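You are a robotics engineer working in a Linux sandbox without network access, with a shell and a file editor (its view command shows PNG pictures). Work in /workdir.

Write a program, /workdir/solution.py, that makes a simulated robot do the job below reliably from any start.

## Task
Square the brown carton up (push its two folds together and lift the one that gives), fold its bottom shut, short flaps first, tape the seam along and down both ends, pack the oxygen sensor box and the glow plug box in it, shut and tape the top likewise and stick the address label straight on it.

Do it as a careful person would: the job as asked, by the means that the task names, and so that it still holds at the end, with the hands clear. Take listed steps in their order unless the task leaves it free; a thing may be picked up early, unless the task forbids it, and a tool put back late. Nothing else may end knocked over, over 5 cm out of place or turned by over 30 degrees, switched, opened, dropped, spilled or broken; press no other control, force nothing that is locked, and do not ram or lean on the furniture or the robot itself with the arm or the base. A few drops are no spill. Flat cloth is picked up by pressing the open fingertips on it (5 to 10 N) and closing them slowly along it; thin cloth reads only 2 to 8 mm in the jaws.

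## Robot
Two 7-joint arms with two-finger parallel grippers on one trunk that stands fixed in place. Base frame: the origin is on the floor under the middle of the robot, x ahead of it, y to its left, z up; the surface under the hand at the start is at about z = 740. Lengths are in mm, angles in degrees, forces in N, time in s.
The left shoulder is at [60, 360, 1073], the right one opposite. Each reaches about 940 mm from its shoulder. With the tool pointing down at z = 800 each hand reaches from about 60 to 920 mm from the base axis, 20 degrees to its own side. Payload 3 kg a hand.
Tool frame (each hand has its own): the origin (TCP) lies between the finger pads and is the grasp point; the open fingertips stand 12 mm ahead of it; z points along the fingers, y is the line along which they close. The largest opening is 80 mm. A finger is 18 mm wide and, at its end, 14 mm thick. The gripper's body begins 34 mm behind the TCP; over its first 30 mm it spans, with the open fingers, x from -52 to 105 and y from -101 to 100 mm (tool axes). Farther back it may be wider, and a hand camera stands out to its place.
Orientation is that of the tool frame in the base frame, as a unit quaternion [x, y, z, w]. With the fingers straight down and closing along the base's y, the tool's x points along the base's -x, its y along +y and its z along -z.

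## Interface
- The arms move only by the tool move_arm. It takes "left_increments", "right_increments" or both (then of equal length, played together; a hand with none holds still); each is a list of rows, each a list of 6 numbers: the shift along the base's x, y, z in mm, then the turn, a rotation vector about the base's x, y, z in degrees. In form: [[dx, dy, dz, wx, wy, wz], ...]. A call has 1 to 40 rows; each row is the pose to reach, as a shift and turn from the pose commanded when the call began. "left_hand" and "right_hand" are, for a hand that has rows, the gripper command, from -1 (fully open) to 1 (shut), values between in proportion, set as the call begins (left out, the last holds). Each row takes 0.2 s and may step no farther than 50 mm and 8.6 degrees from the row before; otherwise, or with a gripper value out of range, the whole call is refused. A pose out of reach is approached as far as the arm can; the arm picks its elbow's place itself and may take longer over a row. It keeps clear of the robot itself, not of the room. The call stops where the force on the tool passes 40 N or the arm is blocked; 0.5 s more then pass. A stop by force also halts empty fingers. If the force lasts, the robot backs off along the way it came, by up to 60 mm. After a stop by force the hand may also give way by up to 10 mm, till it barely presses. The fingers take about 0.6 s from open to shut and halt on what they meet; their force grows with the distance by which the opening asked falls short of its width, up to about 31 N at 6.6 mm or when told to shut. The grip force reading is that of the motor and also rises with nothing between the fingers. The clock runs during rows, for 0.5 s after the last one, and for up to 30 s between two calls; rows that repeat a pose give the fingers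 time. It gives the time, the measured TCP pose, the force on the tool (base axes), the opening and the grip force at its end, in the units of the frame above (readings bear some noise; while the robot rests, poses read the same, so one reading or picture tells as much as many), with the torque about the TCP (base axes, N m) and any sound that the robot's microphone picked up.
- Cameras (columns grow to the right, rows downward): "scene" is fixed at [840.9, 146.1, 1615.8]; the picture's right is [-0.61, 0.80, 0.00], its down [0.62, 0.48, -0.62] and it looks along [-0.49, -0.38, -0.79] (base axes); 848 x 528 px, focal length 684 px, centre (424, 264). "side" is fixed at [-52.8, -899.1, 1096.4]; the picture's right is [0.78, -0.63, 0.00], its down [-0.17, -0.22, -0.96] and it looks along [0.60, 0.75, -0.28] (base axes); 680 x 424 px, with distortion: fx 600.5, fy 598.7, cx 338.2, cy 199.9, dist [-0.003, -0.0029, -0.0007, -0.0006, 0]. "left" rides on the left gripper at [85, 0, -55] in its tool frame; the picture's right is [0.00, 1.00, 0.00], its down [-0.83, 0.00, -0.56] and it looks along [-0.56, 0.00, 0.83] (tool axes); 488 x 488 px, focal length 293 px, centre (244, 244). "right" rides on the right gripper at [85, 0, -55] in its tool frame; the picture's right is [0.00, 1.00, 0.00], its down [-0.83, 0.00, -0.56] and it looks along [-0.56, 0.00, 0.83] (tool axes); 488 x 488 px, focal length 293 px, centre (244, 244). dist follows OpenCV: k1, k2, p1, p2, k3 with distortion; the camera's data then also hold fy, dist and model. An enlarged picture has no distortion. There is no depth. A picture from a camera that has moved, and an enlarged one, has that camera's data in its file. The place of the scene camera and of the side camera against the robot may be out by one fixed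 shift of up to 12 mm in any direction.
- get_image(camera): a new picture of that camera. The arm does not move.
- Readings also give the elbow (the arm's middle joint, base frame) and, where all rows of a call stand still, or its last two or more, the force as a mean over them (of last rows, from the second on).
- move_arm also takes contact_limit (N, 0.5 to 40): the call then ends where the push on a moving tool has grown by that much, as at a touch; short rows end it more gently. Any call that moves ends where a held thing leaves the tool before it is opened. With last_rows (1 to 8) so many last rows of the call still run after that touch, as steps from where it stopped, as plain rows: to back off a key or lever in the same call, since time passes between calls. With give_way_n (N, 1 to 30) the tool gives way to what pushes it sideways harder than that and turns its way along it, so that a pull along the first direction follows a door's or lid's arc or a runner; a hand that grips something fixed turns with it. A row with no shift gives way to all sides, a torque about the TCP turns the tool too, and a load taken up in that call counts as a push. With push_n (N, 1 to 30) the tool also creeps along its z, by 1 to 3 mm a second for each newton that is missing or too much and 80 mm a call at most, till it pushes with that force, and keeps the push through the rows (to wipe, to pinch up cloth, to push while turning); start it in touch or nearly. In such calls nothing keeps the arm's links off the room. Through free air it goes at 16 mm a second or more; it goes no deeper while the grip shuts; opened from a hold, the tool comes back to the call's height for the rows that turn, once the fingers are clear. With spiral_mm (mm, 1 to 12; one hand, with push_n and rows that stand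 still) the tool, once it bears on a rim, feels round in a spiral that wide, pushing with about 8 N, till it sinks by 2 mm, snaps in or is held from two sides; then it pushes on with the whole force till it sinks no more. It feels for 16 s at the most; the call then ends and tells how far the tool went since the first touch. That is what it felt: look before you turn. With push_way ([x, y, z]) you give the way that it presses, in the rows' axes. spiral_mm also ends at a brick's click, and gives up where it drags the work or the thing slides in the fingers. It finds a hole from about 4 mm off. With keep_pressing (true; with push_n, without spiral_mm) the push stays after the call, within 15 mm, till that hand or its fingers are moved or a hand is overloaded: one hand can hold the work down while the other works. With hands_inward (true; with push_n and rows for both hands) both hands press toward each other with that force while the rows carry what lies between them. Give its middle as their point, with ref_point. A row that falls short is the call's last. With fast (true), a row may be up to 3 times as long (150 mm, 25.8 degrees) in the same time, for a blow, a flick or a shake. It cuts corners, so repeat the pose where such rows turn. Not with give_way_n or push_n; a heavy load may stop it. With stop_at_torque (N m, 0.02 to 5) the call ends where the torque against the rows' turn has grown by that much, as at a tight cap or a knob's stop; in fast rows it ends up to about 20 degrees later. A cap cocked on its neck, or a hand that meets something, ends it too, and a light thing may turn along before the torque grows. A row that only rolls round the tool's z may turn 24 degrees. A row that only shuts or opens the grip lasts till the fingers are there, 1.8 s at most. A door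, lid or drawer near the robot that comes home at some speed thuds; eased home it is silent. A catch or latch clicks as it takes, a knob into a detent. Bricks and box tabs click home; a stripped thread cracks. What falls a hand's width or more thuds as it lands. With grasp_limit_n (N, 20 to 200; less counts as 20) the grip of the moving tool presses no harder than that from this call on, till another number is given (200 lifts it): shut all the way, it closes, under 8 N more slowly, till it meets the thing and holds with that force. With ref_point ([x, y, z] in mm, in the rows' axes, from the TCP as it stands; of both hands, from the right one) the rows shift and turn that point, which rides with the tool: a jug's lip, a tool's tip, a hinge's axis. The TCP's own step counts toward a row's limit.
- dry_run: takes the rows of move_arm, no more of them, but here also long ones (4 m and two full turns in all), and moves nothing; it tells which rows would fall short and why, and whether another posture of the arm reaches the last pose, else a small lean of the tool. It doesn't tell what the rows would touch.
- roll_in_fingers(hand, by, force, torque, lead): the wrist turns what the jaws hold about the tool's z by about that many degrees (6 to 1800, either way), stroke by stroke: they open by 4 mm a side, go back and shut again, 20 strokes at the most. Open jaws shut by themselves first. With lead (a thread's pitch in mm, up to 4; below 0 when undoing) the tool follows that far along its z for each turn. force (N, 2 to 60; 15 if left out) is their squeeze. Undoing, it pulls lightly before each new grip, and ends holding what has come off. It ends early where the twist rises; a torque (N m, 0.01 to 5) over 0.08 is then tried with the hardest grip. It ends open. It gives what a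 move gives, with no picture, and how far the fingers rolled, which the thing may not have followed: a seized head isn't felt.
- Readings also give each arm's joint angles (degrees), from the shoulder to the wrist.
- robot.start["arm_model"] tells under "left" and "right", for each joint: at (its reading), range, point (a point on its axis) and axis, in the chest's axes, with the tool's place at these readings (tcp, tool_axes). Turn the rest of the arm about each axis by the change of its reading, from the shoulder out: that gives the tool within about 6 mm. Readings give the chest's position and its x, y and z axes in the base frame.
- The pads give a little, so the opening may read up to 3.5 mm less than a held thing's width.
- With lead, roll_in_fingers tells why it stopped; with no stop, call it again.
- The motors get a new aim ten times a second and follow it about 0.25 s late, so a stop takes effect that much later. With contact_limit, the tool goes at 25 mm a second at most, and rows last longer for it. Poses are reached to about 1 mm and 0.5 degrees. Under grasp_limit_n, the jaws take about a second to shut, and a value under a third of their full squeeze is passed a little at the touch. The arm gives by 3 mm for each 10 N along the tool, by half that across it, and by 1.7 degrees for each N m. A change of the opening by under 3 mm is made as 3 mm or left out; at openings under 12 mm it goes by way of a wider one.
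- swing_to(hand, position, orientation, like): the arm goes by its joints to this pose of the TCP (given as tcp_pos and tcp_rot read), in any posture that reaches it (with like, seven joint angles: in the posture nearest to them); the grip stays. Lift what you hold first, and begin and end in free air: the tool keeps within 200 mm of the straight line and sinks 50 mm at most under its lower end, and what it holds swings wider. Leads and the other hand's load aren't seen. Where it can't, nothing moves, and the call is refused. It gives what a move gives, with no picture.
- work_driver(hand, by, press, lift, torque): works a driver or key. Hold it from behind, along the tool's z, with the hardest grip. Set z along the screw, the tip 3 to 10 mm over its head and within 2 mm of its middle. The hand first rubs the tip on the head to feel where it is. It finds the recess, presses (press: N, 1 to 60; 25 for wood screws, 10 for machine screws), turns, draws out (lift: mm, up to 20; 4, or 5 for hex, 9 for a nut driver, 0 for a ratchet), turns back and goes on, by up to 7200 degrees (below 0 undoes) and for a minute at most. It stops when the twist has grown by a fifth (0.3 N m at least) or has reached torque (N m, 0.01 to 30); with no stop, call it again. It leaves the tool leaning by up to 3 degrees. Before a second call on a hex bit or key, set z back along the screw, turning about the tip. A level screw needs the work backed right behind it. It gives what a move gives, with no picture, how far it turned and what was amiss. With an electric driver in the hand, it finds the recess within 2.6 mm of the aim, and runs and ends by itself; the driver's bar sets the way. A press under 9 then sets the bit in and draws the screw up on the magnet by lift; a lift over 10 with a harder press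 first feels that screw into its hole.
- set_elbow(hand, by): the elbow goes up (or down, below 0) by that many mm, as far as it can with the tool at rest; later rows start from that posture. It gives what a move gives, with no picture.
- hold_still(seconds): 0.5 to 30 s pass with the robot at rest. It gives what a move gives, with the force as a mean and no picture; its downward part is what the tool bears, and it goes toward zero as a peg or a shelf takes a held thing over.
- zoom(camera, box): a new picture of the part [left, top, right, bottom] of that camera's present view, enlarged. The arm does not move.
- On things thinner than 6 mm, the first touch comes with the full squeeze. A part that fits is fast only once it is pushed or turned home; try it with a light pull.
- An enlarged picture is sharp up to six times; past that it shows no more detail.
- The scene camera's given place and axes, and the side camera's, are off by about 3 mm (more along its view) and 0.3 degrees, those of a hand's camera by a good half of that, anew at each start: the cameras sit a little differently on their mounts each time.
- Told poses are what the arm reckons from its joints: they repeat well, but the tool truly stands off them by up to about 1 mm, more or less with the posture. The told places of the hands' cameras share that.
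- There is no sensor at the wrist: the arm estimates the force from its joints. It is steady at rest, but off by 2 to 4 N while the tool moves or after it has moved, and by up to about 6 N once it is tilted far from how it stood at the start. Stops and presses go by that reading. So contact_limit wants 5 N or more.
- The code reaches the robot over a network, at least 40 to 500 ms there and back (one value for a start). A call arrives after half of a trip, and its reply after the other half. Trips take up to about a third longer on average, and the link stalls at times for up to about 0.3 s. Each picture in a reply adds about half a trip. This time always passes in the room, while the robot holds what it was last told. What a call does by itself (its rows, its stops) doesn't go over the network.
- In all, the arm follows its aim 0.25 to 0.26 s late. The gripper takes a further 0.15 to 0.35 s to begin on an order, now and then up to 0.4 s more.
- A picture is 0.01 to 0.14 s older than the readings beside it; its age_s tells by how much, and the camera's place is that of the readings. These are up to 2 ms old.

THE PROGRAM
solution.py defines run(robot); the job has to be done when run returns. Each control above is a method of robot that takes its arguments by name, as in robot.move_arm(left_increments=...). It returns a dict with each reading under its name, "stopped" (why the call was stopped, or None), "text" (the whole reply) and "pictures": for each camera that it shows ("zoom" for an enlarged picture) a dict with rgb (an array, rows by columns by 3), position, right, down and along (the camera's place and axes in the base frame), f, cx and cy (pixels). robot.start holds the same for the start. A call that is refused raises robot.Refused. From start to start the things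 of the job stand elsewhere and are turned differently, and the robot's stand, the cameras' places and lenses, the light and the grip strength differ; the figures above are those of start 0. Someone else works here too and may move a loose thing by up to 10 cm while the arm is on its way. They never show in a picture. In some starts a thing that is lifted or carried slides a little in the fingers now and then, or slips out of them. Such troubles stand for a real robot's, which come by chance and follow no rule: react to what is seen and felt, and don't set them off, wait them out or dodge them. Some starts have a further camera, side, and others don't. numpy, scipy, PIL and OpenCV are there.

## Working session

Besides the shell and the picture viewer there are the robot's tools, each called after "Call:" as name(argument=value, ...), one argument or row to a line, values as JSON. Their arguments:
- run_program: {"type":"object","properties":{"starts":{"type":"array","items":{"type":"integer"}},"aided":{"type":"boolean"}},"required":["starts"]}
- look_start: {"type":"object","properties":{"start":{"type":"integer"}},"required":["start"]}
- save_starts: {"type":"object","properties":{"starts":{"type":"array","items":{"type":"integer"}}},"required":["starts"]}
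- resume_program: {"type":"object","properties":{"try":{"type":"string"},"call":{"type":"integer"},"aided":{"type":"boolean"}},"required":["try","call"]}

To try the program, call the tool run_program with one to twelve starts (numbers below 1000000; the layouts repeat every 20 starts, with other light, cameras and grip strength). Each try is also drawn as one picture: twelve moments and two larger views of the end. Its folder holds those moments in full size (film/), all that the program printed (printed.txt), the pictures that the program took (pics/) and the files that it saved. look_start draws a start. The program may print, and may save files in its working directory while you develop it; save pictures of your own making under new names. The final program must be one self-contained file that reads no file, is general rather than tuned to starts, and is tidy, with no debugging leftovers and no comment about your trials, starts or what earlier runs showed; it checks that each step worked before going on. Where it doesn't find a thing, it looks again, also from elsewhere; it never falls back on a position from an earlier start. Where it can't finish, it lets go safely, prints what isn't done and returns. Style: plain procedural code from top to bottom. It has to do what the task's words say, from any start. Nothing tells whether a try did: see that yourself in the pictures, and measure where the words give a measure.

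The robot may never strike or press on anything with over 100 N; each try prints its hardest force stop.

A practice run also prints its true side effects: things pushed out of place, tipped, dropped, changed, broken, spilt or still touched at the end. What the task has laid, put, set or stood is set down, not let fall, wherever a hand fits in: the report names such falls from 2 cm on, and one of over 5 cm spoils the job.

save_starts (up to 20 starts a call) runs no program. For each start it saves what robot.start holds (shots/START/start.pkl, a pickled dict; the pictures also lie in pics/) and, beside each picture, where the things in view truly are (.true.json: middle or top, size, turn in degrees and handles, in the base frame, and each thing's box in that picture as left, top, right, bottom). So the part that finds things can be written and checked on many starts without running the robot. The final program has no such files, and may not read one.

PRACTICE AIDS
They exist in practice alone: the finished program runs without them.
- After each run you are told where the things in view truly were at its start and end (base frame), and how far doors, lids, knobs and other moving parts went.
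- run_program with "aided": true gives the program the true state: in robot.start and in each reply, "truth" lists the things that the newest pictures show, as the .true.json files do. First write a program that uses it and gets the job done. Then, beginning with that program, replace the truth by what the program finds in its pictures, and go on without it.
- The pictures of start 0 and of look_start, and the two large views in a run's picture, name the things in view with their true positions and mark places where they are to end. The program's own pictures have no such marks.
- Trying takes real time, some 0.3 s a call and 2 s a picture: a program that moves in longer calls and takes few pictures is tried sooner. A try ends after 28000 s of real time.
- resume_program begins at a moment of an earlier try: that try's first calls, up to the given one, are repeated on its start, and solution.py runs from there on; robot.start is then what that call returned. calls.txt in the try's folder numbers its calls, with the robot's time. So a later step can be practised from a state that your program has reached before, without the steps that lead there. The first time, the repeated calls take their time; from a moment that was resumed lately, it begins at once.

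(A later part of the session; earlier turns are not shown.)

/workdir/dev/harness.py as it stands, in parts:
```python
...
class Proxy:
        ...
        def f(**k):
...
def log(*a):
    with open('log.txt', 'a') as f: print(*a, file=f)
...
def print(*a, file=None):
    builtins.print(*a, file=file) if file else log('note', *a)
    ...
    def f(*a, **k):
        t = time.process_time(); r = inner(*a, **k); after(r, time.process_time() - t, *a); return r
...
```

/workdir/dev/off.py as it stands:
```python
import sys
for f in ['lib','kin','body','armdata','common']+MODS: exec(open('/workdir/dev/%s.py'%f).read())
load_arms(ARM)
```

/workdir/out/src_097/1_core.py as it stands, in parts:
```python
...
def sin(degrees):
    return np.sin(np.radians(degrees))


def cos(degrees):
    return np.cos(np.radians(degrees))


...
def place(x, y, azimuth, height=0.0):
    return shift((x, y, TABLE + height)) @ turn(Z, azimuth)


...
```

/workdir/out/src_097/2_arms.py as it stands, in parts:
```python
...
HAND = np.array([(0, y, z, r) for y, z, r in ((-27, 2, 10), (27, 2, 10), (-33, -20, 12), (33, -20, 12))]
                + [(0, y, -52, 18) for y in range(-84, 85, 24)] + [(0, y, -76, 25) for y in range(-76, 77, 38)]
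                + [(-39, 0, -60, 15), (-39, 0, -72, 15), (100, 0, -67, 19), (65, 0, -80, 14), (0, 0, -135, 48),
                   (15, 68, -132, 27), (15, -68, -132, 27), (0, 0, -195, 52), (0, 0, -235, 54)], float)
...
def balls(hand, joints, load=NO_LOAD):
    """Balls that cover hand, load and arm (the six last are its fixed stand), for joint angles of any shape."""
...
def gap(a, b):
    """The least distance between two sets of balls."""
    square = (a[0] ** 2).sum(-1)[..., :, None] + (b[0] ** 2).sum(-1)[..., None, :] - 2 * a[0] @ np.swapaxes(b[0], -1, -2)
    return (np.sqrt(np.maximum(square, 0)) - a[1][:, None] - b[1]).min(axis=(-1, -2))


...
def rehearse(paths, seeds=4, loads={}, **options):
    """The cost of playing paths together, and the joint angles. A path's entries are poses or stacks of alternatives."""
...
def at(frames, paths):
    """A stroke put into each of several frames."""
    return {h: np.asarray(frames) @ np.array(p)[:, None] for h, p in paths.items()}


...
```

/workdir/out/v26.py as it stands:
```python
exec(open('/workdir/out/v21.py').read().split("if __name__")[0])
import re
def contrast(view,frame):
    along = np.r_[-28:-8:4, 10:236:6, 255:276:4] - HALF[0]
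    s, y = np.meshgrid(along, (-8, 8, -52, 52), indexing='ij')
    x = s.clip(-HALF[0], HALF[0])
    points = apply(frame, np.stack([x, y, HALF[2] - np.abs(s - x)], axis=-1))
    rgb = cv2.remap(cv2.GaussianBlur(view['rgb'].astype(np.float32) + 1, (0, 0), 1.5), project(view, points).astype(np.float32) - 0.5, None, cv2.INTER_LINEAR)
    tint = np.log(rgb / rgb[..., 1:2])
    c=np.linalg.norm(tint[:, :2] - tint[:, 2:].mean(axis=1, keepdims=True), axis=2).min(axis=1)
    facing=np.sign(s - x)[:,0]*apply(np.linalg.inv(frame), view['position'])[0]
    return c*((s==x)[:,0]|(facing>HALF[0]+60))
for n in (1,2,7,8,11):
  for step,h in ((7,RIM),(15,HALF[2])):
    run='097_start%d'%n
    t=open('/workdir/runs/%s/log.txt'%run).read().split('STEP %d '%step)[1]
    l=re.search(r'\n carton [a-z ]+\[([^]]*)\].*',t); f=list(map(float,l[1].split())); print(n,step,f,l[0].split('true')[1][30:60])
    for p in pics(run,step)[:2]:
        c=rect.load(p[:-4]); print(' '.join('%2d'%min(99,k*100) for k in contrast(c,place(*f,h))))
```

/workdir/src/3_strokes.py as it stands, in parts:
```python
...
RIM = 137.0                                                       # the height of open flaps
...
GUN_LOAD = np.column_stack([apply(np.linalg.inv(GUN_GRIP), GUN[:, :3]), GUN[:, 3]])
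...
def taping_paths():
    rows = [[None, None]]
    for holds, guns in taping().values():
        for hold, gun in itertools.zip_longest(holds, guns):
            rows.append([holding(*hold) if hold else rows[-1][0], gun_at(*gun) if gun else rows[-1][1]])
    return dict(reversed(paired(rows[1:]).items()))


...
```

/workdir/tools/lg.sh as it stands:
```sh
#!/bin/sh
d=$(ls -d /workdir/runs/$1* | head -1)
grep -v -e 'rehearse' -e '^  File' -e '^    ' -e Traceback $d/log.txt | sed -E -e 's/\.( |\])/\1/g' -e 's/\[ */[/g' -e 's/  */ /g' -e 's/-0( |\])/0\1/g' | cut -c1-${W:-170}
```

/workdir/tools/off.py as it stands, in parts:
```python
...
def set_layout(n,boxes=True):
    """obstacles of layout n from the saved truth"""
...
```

```bash
cd /workdir && sed -i "s/apply(np.linalg.inv(frame), view\['position'\])\[0\]/((view['position']-frame[:3,3])@frame[:3,0])/" out/v26.py && python3 out/v26.py
```

```text
1 7 [520.0, -204.1, 26.3] yaw -154.0 tilt 90 mid [ 519.5
 0  0  0  0  0 63 51 20  4  0  0  0  1  0  7 34 62 68 68 67 67 67 67 66 66 66 66 65 63 63 62 62 60 60 58 58 56 55 54 53 51 49 48 16 18 17 14 13 13
 1  1  3  4  4 15  9  0  0  0  0  0  1  0 19 40 43 45 46 48 49 52 54 56 58 59 60 62 62 64 65 65 66 67 68 68 69 70 71 71 71 72 72  0  0  0  0  0  0
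1 15 [559.0, -181.0, 22.1] yaw 21.0 tilt 90 mid [ 559.5 -
 0  0  0  0  0 53 50 14  2  0  0  0  0  0 10 50 64 64 64 64 64 64 64 63 64 63 63 63 64 64 64 64 64 65 64 66 67 66 66 67 67 68 68  0  0  0  0  0  0
 0  0  0  0  0  6  4  0  0  0  1  1  1  1  8 14 12 12 11 11 10  9  8  7  7  8 10 12 14 17 20 23 26 28 30 34 37 39 41 43 45 47 49  0  0  0  0  0  0
2 7 [395.8, -252.9, 34.5] yaw -146.0 tilt 90 mid [ 397.5
 0  0  0  0  0 15  4  1  1  1  1  1  1  0 11 42 65 74 76 75 72 70 70 68 67 67 70 70 66 64 66 67 65 62 62 61 58 57 55 57 55 48 48 43 43 42 38 37 37
 0  0  0  0  0  1  0  0  1  0  0  0  1  2 28 53 55 58 58 58 56 56 55 57 56 55 54 54 54 54 54 52 50 50 48 47 47 45 42 41 40 39 39  0  0  0  0  0  0
2 15 [477.7, -277.9, 24.6] yaw 24.0 tilt 90 mid [ 479.  -
 0  0  0  0  0 58 54 10  0  0  0  1  0  2 26 38 38 35 35 36 35 36 36 35 35 37 40 40 41 40 44 46 47 48 50 51 51 54 56 58 60 59 62  0  0  0  0  0  0
 0  0  0  0  0 55 38 15  1  0  0  0  0  1 23 55 57 57 55 55 52 53 52 52 53 51 48 48 46 43 43 42 40 39 37 36 32 27 25 24 22 19 16  0  0  0  0  0  0
7 7 [511.2, -230.1, 28.9] yaw -151.0 tilt 90 mid [ 508. 
 0  0  0  0  0 72 77 75 74 74 73 72 72 70 70 69 69 69 69 68 68 68 68 66 65 64 64 63 62 61 60 59 58 56 56 55 53 52 50 49 47 45 44 25 24 23 21 19 18
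 4  5  6  7  7 28 29 33 34 35 38 41 43 44 45 48 48 50 50 52 55 55 57 59 58 61 61 64 62 65 65 65 65 67 66 66 68 68 69 72 70 69 71  0  0  0  0  0  0
7 15 [482.5, -254.1, 28.2] yaw 28.0 tilt 90 mid [ 480.5 -
 0  0  0  0  0 62 60 58 56 53 50 47 44 42 40 37 35 32 32 32 32 32 32 34 34 35 36 37 38 39 41 42 44 45 46 48 50 50 53 53 55 56 57  0  0  0  0  0  0
 8  8  7  7  5 13 14 19 23 25 29 32 33 38 41 42 46 48 51 52 52 56 57 58 57 58 58 59 61 63 62 64 64 65 68 68 68 67 66 66 69 72 74  0  0  0  0  0  0
8 7 [439.7, -106.6, 42.8] aw -138.0 tilt 90 mid [ 441.5 
 0  0  0  0  0 52 72 74 72 72 73 73 72 72 72 71 71 71 70 70 69 69 69 68 68 67 67 66 66 65 64 62 61 60 58 57 56 53 52 50 47 45 43 27 32 33 31 29 28
15 15 15 14 12 13 14 14 15 16 17 17 18 18 18 17 17 16 15 14 12 11  9  8  7  7  7  8  9 11 12 14 17 19 22 24 26 28 30 32 34 37 40  0  0  0  0  0  0
8 15 [461.1, -57.4, 42.8]  42.0 tilt 90 mid [462.5 -56. 
 0  0  0  0  0 70 73 70 70 70 70 69 69 68 68 67 67 66 66 65 65 64 63 63 61 61 60 59 57 56 54 53 52 50 48 46 44 40 37 35 32 29 25 21 26 27 26 26 25
 7  8  8  7  7 13 15 18 19 20 20 20 19 18 17 16 15 13 11  9  7  7  7  8  9 10 13 15 18 20 23 25 28 30 32 35 37 39 41 42 44 45 48  0  0  0  0  0  0
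11 7 [466.8, -130.7, 40.6] aw -139.0 tilt 90 mid [ 467.5 
 0  0  0  0  0 71 77 75 73 72 72 73 73 73 73 72 72 72 72 72 71 71 70 70 69 69 68 69 67 65 64 64 63 62 60 59 59 57 55 53 51 49 47 35 35 33 31 31 32
17 16 15 12 10  9 11 13 15 16 16 17 18 18 18 18 18 17 16 15 15 14 12 11  9  7  7  7  7  8 10 12 15 18 20 23 26 28 30 32 35 37 40  0  0  0  0  0  0
11 15 [561.5, -54.7, 28.6] w 28.0 tilt 90 mid [561.5 -56.
 0  0  0  0  0 71 68 67 67 66 66 65 64 63 63 63 63 62 61 62 62 61 61 62 62 62 62 62 62 63 64 63 63 64 64 66 66 66 66 67 67 68 69  0  0  0  0  0  0
11 10  7  5  4  6  7  7  8  8  8  9 11 11 12 12 13 12 10  8  7  7  7  8 11 13 17 20 22 25 28 31 34 36 39 40 42 43 46 47 49 51 54  0  0  0  0  0  0
```

```bash
cd /workdir && cat > out/l1.py <<'EOF'
import re,glob,numpy as np
for d in sorted(glob.glob('runs/097_start*')):
    t=open(d+'/log.txt').read()
    for step in (4,12):
        if 'STEP %d '%step not in t: continue
        s=t.split('STEP %d '%step)[1].split('STEP')[0]
        az=float(re.search(r'\n carton [a-z ]+\[([^]]*)\]',s)[1].split()[2]); u=np.array([np.cos(np.radians(az)),np.sin(np.radians(az)),0])
        s=s[re.search(r'\n carton [a-z ]+\[',s).end():]
        L=[l for l in s.split('\n') if 'move_' in l][:7]
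        F=[[np.array(x.split(),float) for x in re.findall(r'F\[([^]]*)\]',l)] for l in L]
        print(d[-7:],step,' | '.join('%3.0f %3.0f z%3.0f %3.0f'%(f[0]@u,-f[1]@u,f[0][2],f[1][2]) for f in F[1:6]))
EOF
python3 out/l1.py; cat out/o48.py | head -40
```

```text
_start1 4  -1   1 z  2   1 |   2   4 z  4   4 |  -6  -6 z  2   1 |  -1   1 z  2  -2 |   0   1 z  2   1
_start1 12   0   1 z  1  -0 |   2   5 z  5   4 |  -4  -7 z  1   2 |   0   0 z  1  -1 |  -1   2 z  0  -1
start10 4   1  -0 z  0   2 |   4   2 z  4   6 |  -8  -8 z -0   2 |   1   1 z -3  -0 |  -1   0 z -2   0
start10 12   1  -0 z -1   1 |   2   3 z  3   4 |  -7  -5 z  1   2 |   1   0 z -2   1 |   1   0 z -2   2
start11 4   0   0 z -1   0 |   3   3 z  3   3 |  -5  -7 z  0   1 |  -0   1 z -1  -1 |  -0   1 z -0   0
start11 12   2   1 z  1   1 |   4   3 z  4   4 |  -5  -7 z  1   2 |  -1   1 z  0  -2 |   1  -1 z  0  -1
_start2 4   0   0 z  2  -0 |   3   2 z  5   3 |  -6  -5 z  1   2 |  -1  -1 z  0  -2 |   0   1 z  0  -1
_start2 12   0   1 z  2  -2 |   1   1 z  5   3 |  -5  -5 z  3  -1 |   1   1 z  0  -4 |  -1   0 z -1  -2
_start6 4   0  -1 z -0   2 |   3   2 z  4   6 |  -6  -7 z  1   2 |  -1  -2 z  0   1 |   0  -1 z -1   1
_start6 12   1   1 z  1   1 |   4   2 z  5   5 |  -4  -7 z  0   1 |   0  -1 z -1   0 |   1   0 z -0  -0
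_start7 4  -2   2 z  1  -3 |   1   4 z  4   2 |  -7  -5 z  1  -1 |  -2   2 z  1  -2 |  -2   1 z -1  -2
_start7 12  -2   2 z  1  -2 |   1   3 z  5   2 |  -6  -6 z  1   0 |  -2   1 z  0  -3 |  -1   0 z -1  -2
_start8 4  -1   0 z  0   1 |   4   2 z  5   4 |  -6  -8 z  1   3 |   0   0 z -2  -2 |   0  -2 z  0  -1
_start8 12   0  -3 z  1   0 |   2  -1 z  4   6 |  -4  -9 z  0   2 |   0  -1 z -2  -2 |  -1  -1 z  1  -0
_start9 4   2  -0 z  2   1 |   3   3 z  6   5 |  -6  -6 z  3   2 |  -0   0 z -1   2 |   1   1 z  2   4
import sys; sys.argv=['x']
exec(open('/workdir/tools/off.py').read())
for n in range(20):
    set_layout(n); sys.path.insert(0,'/workdir/tools'); from layouts import layout
    t=layout(n); row=[]
    for name in BOXES:
        pose=place(*t[name]['centre'][:2],t[name]['yaw'])
        def room(a,off,roll):
            T=pose@turn(Z,a)@shift((off,0,31+abs(roll)/4))@turn(X,roll)@tool((0,0,0),-Z,X)
            return clearance(apply(T,HAND[:,:3]),HAND[:,3],(name,))
        row.append((int(max(room(a,-22,0) for a in (0,180))),int(max(room(a,o,0) for a in (0,180) for o in (-22,-12,-38))),int(max(room(a,-22,r) for a in (0,180) for r in (0,12,-12)))))
        world['blocks'].pop(name)
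    print(n,row)
```

```bash
cd /workdir && python3 out/o48.py; W=200 tools/lg.sh 097_start8 | grep -a -B3 -A3 'stopped\|trouble' | cut -c1-200 | head -40
```

```text
0 [(11, 22, 28), (70, 83, 81)]
1 [(45, 58, 57), (55, 61, 71)]
2 [(43, 49, 58), (99, 109, 101)]
3 [(54, 56, 60), (60, 68, 75)]
4 [(41, 41, 50), (63, 71, 78)]
5 [(9, 16, 11), (49, 59, 57)]
6 [(30, 30, 46), (24, 28, 37)]
7 [(38, 41, 60), (13, 18, 23)]
8 [(62, 71, 70), (2, 14, 12)]
9 [(89, 90, 91), (76, 89, 87)]
10 [(65, 65, 71), (111, 121, 118)]
11 [(34, 39, 40), (90, 100, 93)]
12 [(60, 63, 82), (49, 54, 64)]
13 [(68, 75, 78), (-10, -3, 9)]
14 [(41, 51, 43), (110, 119, 119)]
15 [(30, 34, 44), (112, 115, 127)]
16 [(4, 10, 5), (60, 69, 73)]
17 [(66, 81, 68), (57, 60, 67)]
18 [(33, 34, 55), (78, 87, 85)]
19 [(60, 66, 76), (59, 68, 61)]
 #173 move_ L[446 -9 1051] F[0 1 -1] o14 R[365 -600 1001] F[1 0 -5] o22.0 [-0.1 0.2 0.2] 
 #174 move_ L[446 -9 1051] F[0 2 0] o14 R[365 -601 842] F[2 0 -3] o22.0 [-0.3 0.1 0.2] 
 #175 move_ L[446 -9 1051] F[0 3 0] o14 R[365 -600 784] F[0 0 -3] o22.0 [-0.1 0.2 0.2] 
 #176 move_ L[446 -9 1051] F[0 2 -1] o14 R[365 -601 771] F[2 -2 -4] o22.0 ["stopped in row 6 (right hand): the force on the tool changed by as much as was asked; the commanded pose now lies on the row
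 #177 move_ L[446 -9 1051] F[0 2 -1] o14 R[365 -601 771] F[2 -1 -1] o80.1 [0 0.1 0.2] 
 #178 move_ L[446 -9 1051] F[0 3 -1] o14 R[364 -599 1001] F[2 1 -1] o80.1 
 fit [388.2 -564.7 34 ] q0.61 0.2s
--
 #258 swing L[484 -72 1005] F[0 -1 0] o49 R[414 -313 1217] F[1 1 -3] o80.1 
 #259 move_ L[484 -72 1004] F[0 0 1] o49 R[414 -313 1217] F[1 1 -2] o80.1 
 #260 move_ L[484 -72 784] F[-1 0 0] o49 R[414 -313 1217] F[1 1 -2] o80.1 
 #261 move_ L[484 -72 775] F[1 -1 0] o49 R[414 -313 1217] F[1 1 -2] o80.1 ["stopped in row 5 (left hand): the force on the tool changed by as much as was asked; the commanded pose now lies on the row'
 #262 move_ L[484 -72 775] F[1 -1 1] o80 R[414 -313 1217] F[1 1 -2] o80.1 
 #263 move_ L[484 -72 1004] F[0 0 0] o80 R[414 -313 1217] F[1 1 -2] o80.1 
STEP 11 pack the glow plug box call 264 t 658.1
--
 fit [406 256.4 89.4] q0.99 0.1s
 #275 move_ L[406 278 841] F[0 0 0] o80 R[411 -328 1234] F[1 0 1] o80.1 
 fit [405.6 256.3 89.4] q0.99 0.1s
 #277 move_ L[406 278 780] F[-2 1 3] o80 R[411 -328 1234] F[2 2 1] o80.1 ['stopped in row 8 (left hand): the force on the tool passed its limit at 40 N (the readings are from after the stop); the comm
note trouble: stopped in row 8 (left hand): the force on the tool passed its limit at 40 N (the readings are from after the stop); the commanded pose is now the measured one
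 #278 move_ L[406 278 780] F[-1 0 1] o80 R[411 -328 1234] F[1 2 1] o80.1 
 #279 move_ L[406 278 780] F[-1 0 1] o80 R[411 -328 1234] F[1 2 1] o80.1 
 #280 move_ L[406 279 1010] F[1 2 -2] o80 R[411 -328 1234] F[2 1 1] o80.1 
--
 fit [405.6 256.5 89.3] q0.99 0.1s
 #292 move_ L[405 279 841] F[-1 -1 0] o80 R[411 -326 1234] F[-1 -1 0] o80.1 
 fit [405.1 256.1 89.3] q0.99 0.1s
 #294 move_ L[405 279 779] F[0 2 -1] o80 R[412 -326 1234] F[-2 1 0] o80.1 ['stopped in row 8 (left hand): the force on the tool passed its limit at 40 N (the readings are from after the stop); the com
note trouble: stopped in row 8 (left hand): the force on the tool passed its limit at 40 N (the readings are from after the stop); the commanded pose is now the measured one
 #295 move_ L[405 279 779] F[0 2 -1] o80 R[411 -326 1234] F[-2 1 0] o80.1 
 #296 move_ L[405 279 779] F[0 2 -1] o80 R[411 -326 1234] F[-2 1 0] o80.1 
 #297 move_ L[405 279 1009] F[2 -2 -2] o80 R[412 -326 1234] F[-2 0 0] o80.1 
--
 #315 swing L[485 -72 1046] F[-1 -1 -2] o44 R[412 -326 1234] F[2 -2 0] o80.1 
 #316 move_ L[484 -70 1045] F[1 -2 -1] o44 R[412 -326 1234] F[2 -2 0] o80.1 
 #317 move_ L[485 -71 825] F[0 -1 -1] o44 R[412 -326 1234] F[2 -2 0] o80.1 
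 #318 move_ L[484 -71 816] F[0 -1 -1] o44 R[412 -326 1234] F[2 -1 0] o80.1 ["stopped in row 6 (left hand): the force on the tool changed by as much as was asked; the commanded pose now lies on the row
 #319 move_ L[485 -71 816] F[0 -1 0] o80 R[412 -326 1234] F[2 -1 0] o80.1 
 #320 move_ L[484 -71 1046] F[1 0 0] o80 R[412 -326 1234] F[2 -2 0] o80.1 
```

```bash
cd /workdir && W=220 tools/lg.sh 097_start2 | grep -a -B7 -A3 'leant' | cut -c1-220 | head -30; cat > out/o49.py <<'EOF'
import sys; sys.argv=['x']
exec(open('/workdir/tools/off.py').read())
set_layout(2)
for f in ((410,-250,34),(396,-253,34),(478,-278,25),(520,-204,26),(440,-107,43)):
    cost,tr=rehearse(at([place(*f,RIM)],taping_paths()),seeds=40,loads={'right':GUN_LOAD})
    m,r=balls('right',tr['right'][:,0],GUN_LOAD); ml,rl=balls('left',tr['left'][:,0])
    n=len(HAND)
    def g(a,b): return gap((m[:,a],r[a]),(m[:,b],r[b])).min().round()
    print(f,cost,'hand-upper',g(slice(0,n),slice(-8,-5)),'gun-upper',g(slice(n,-17),slice(-8,-5)),'wrist-upper',g(slice(-17,-15),slice(-8,-5)),'gun-sh',g(slice(n,-17),slice(-5,None)),'hand-sh',g(slice(0,n),slice(-5,None)),'left-upper',gap((ml,rl),(m[:,-10:-5],r[-10:-5])).min().round(), 'gun-fore',g(slice(n,-17),slice(-17,-8)))
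EOF
python3 out/o49.py
```

```text
note slip [-1.4 0 0.4]
 #161 move_ L[319 -303 940] F[0 0 9] o13 R[478 -198 1111] F[-1 2 4] o21.9 ['heard: rip, rip'] [-0.5 -0.1 0 ] 
 #162 move_ L[196 -118 1032] F[1 -2 1] o14 R[478 -198 1111] F[0 2 5] o21.9 [-0.6 0 0.2] 
 #163 move_ L[197 -119 1031] F[2 -1 1] o14 R[313 -310 1116] F[-1 1 -1] o21.9 ['heard: rip, rip, rip'] [-0.6 -0.2 0.1] | [348 -183 876] -146.0 t90 btf=2 lbf=96 rbf=97
 #164 move_ L[425 -171 962] F[1 0 -1] o14 R[312 -309 1116] F[0 2 -3] o21.9 [-0.5 -0.1 0.2] gap20 
 #165 move_ L[425 -172 941] F[1 0 10] o14 R[312 -309 1116] F[-1 2 -3] o21.9 [-0.5 -0.1 0.1] gap23 | [349 -184 876] -146.0 t90 btf=2 lbf=96 rbf=97
 #166 move_ L[425 -172 941] F[1 0 9] o14 R[185 -394 1076] F[0 2 0] o21.9 [-0.7 -0.1 0.1] 
 #167 move_ L[425 -172 941] F[1 1 11] o14 R[179 -400 1012] F[3 -1 2] o23.4 ['the right upper arm leant on something, up to 8 N', 'heard: snap, rip'] [-0.5 0.9 0.5] 
 #168 move_ L[425 -172 941] F[0 2 11] o14 R[210 -378 1044] F[-2 2 -2] o23.4 ['the right upper arm leant on something, up to 6 N'] [-0.6 -0.1 -0.2] 
 #169 move_ L[413 -155 1051] F[1 0 0] o14 R[209 -379 1172] F[-1 1 -3] o22.5 [-0.4 0 -0.2] 
note direct room -7
 #170 swing L[413 -155 1051] F[1 0 0] o14 R[484 -514 1206] F[-1 1 -7] o22.5 ['heard: snap'] [-0.2 0 0.1] 
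(410, -250, 34) [6.3] hand-upper 108.0 gun-upper 79.0 wrist-upper 197.0 gun-sh 14.0 hand-sh 35.0 left-upper 6.0 gun-fore 80.0
(396, -253, 34) [6.7] hand-upper 103.0 gun-upper 74.0 wrist-upper 194.0 gun-sh 9.0 hand-sh 32.0 left-upper 12.0 gun-fore 74.0
(478, -278, 25) [24.9] hand-upper 113.0 gun-upper 91.0 wrist-upper 201.0 gun-sh 28.0 hand-sh 55.0 left-upper -16.0 gun-fore 95.0
(520, -204, 26) [13.9] hand-upper 122.0 gun-upper 115.0 wrist-upper 187.0 gun-sh 49.0 hand-sh 58.0 left-upper -8.0 gun-fore 106.0
(440, -107, 43) [1.4] hand-upper 109.0 gun-upper 95.0 wrist-upper 189.0 gun-sh 30.0 hand-sh 47.0 left-upper 24.0 gun-fore 103.0
```

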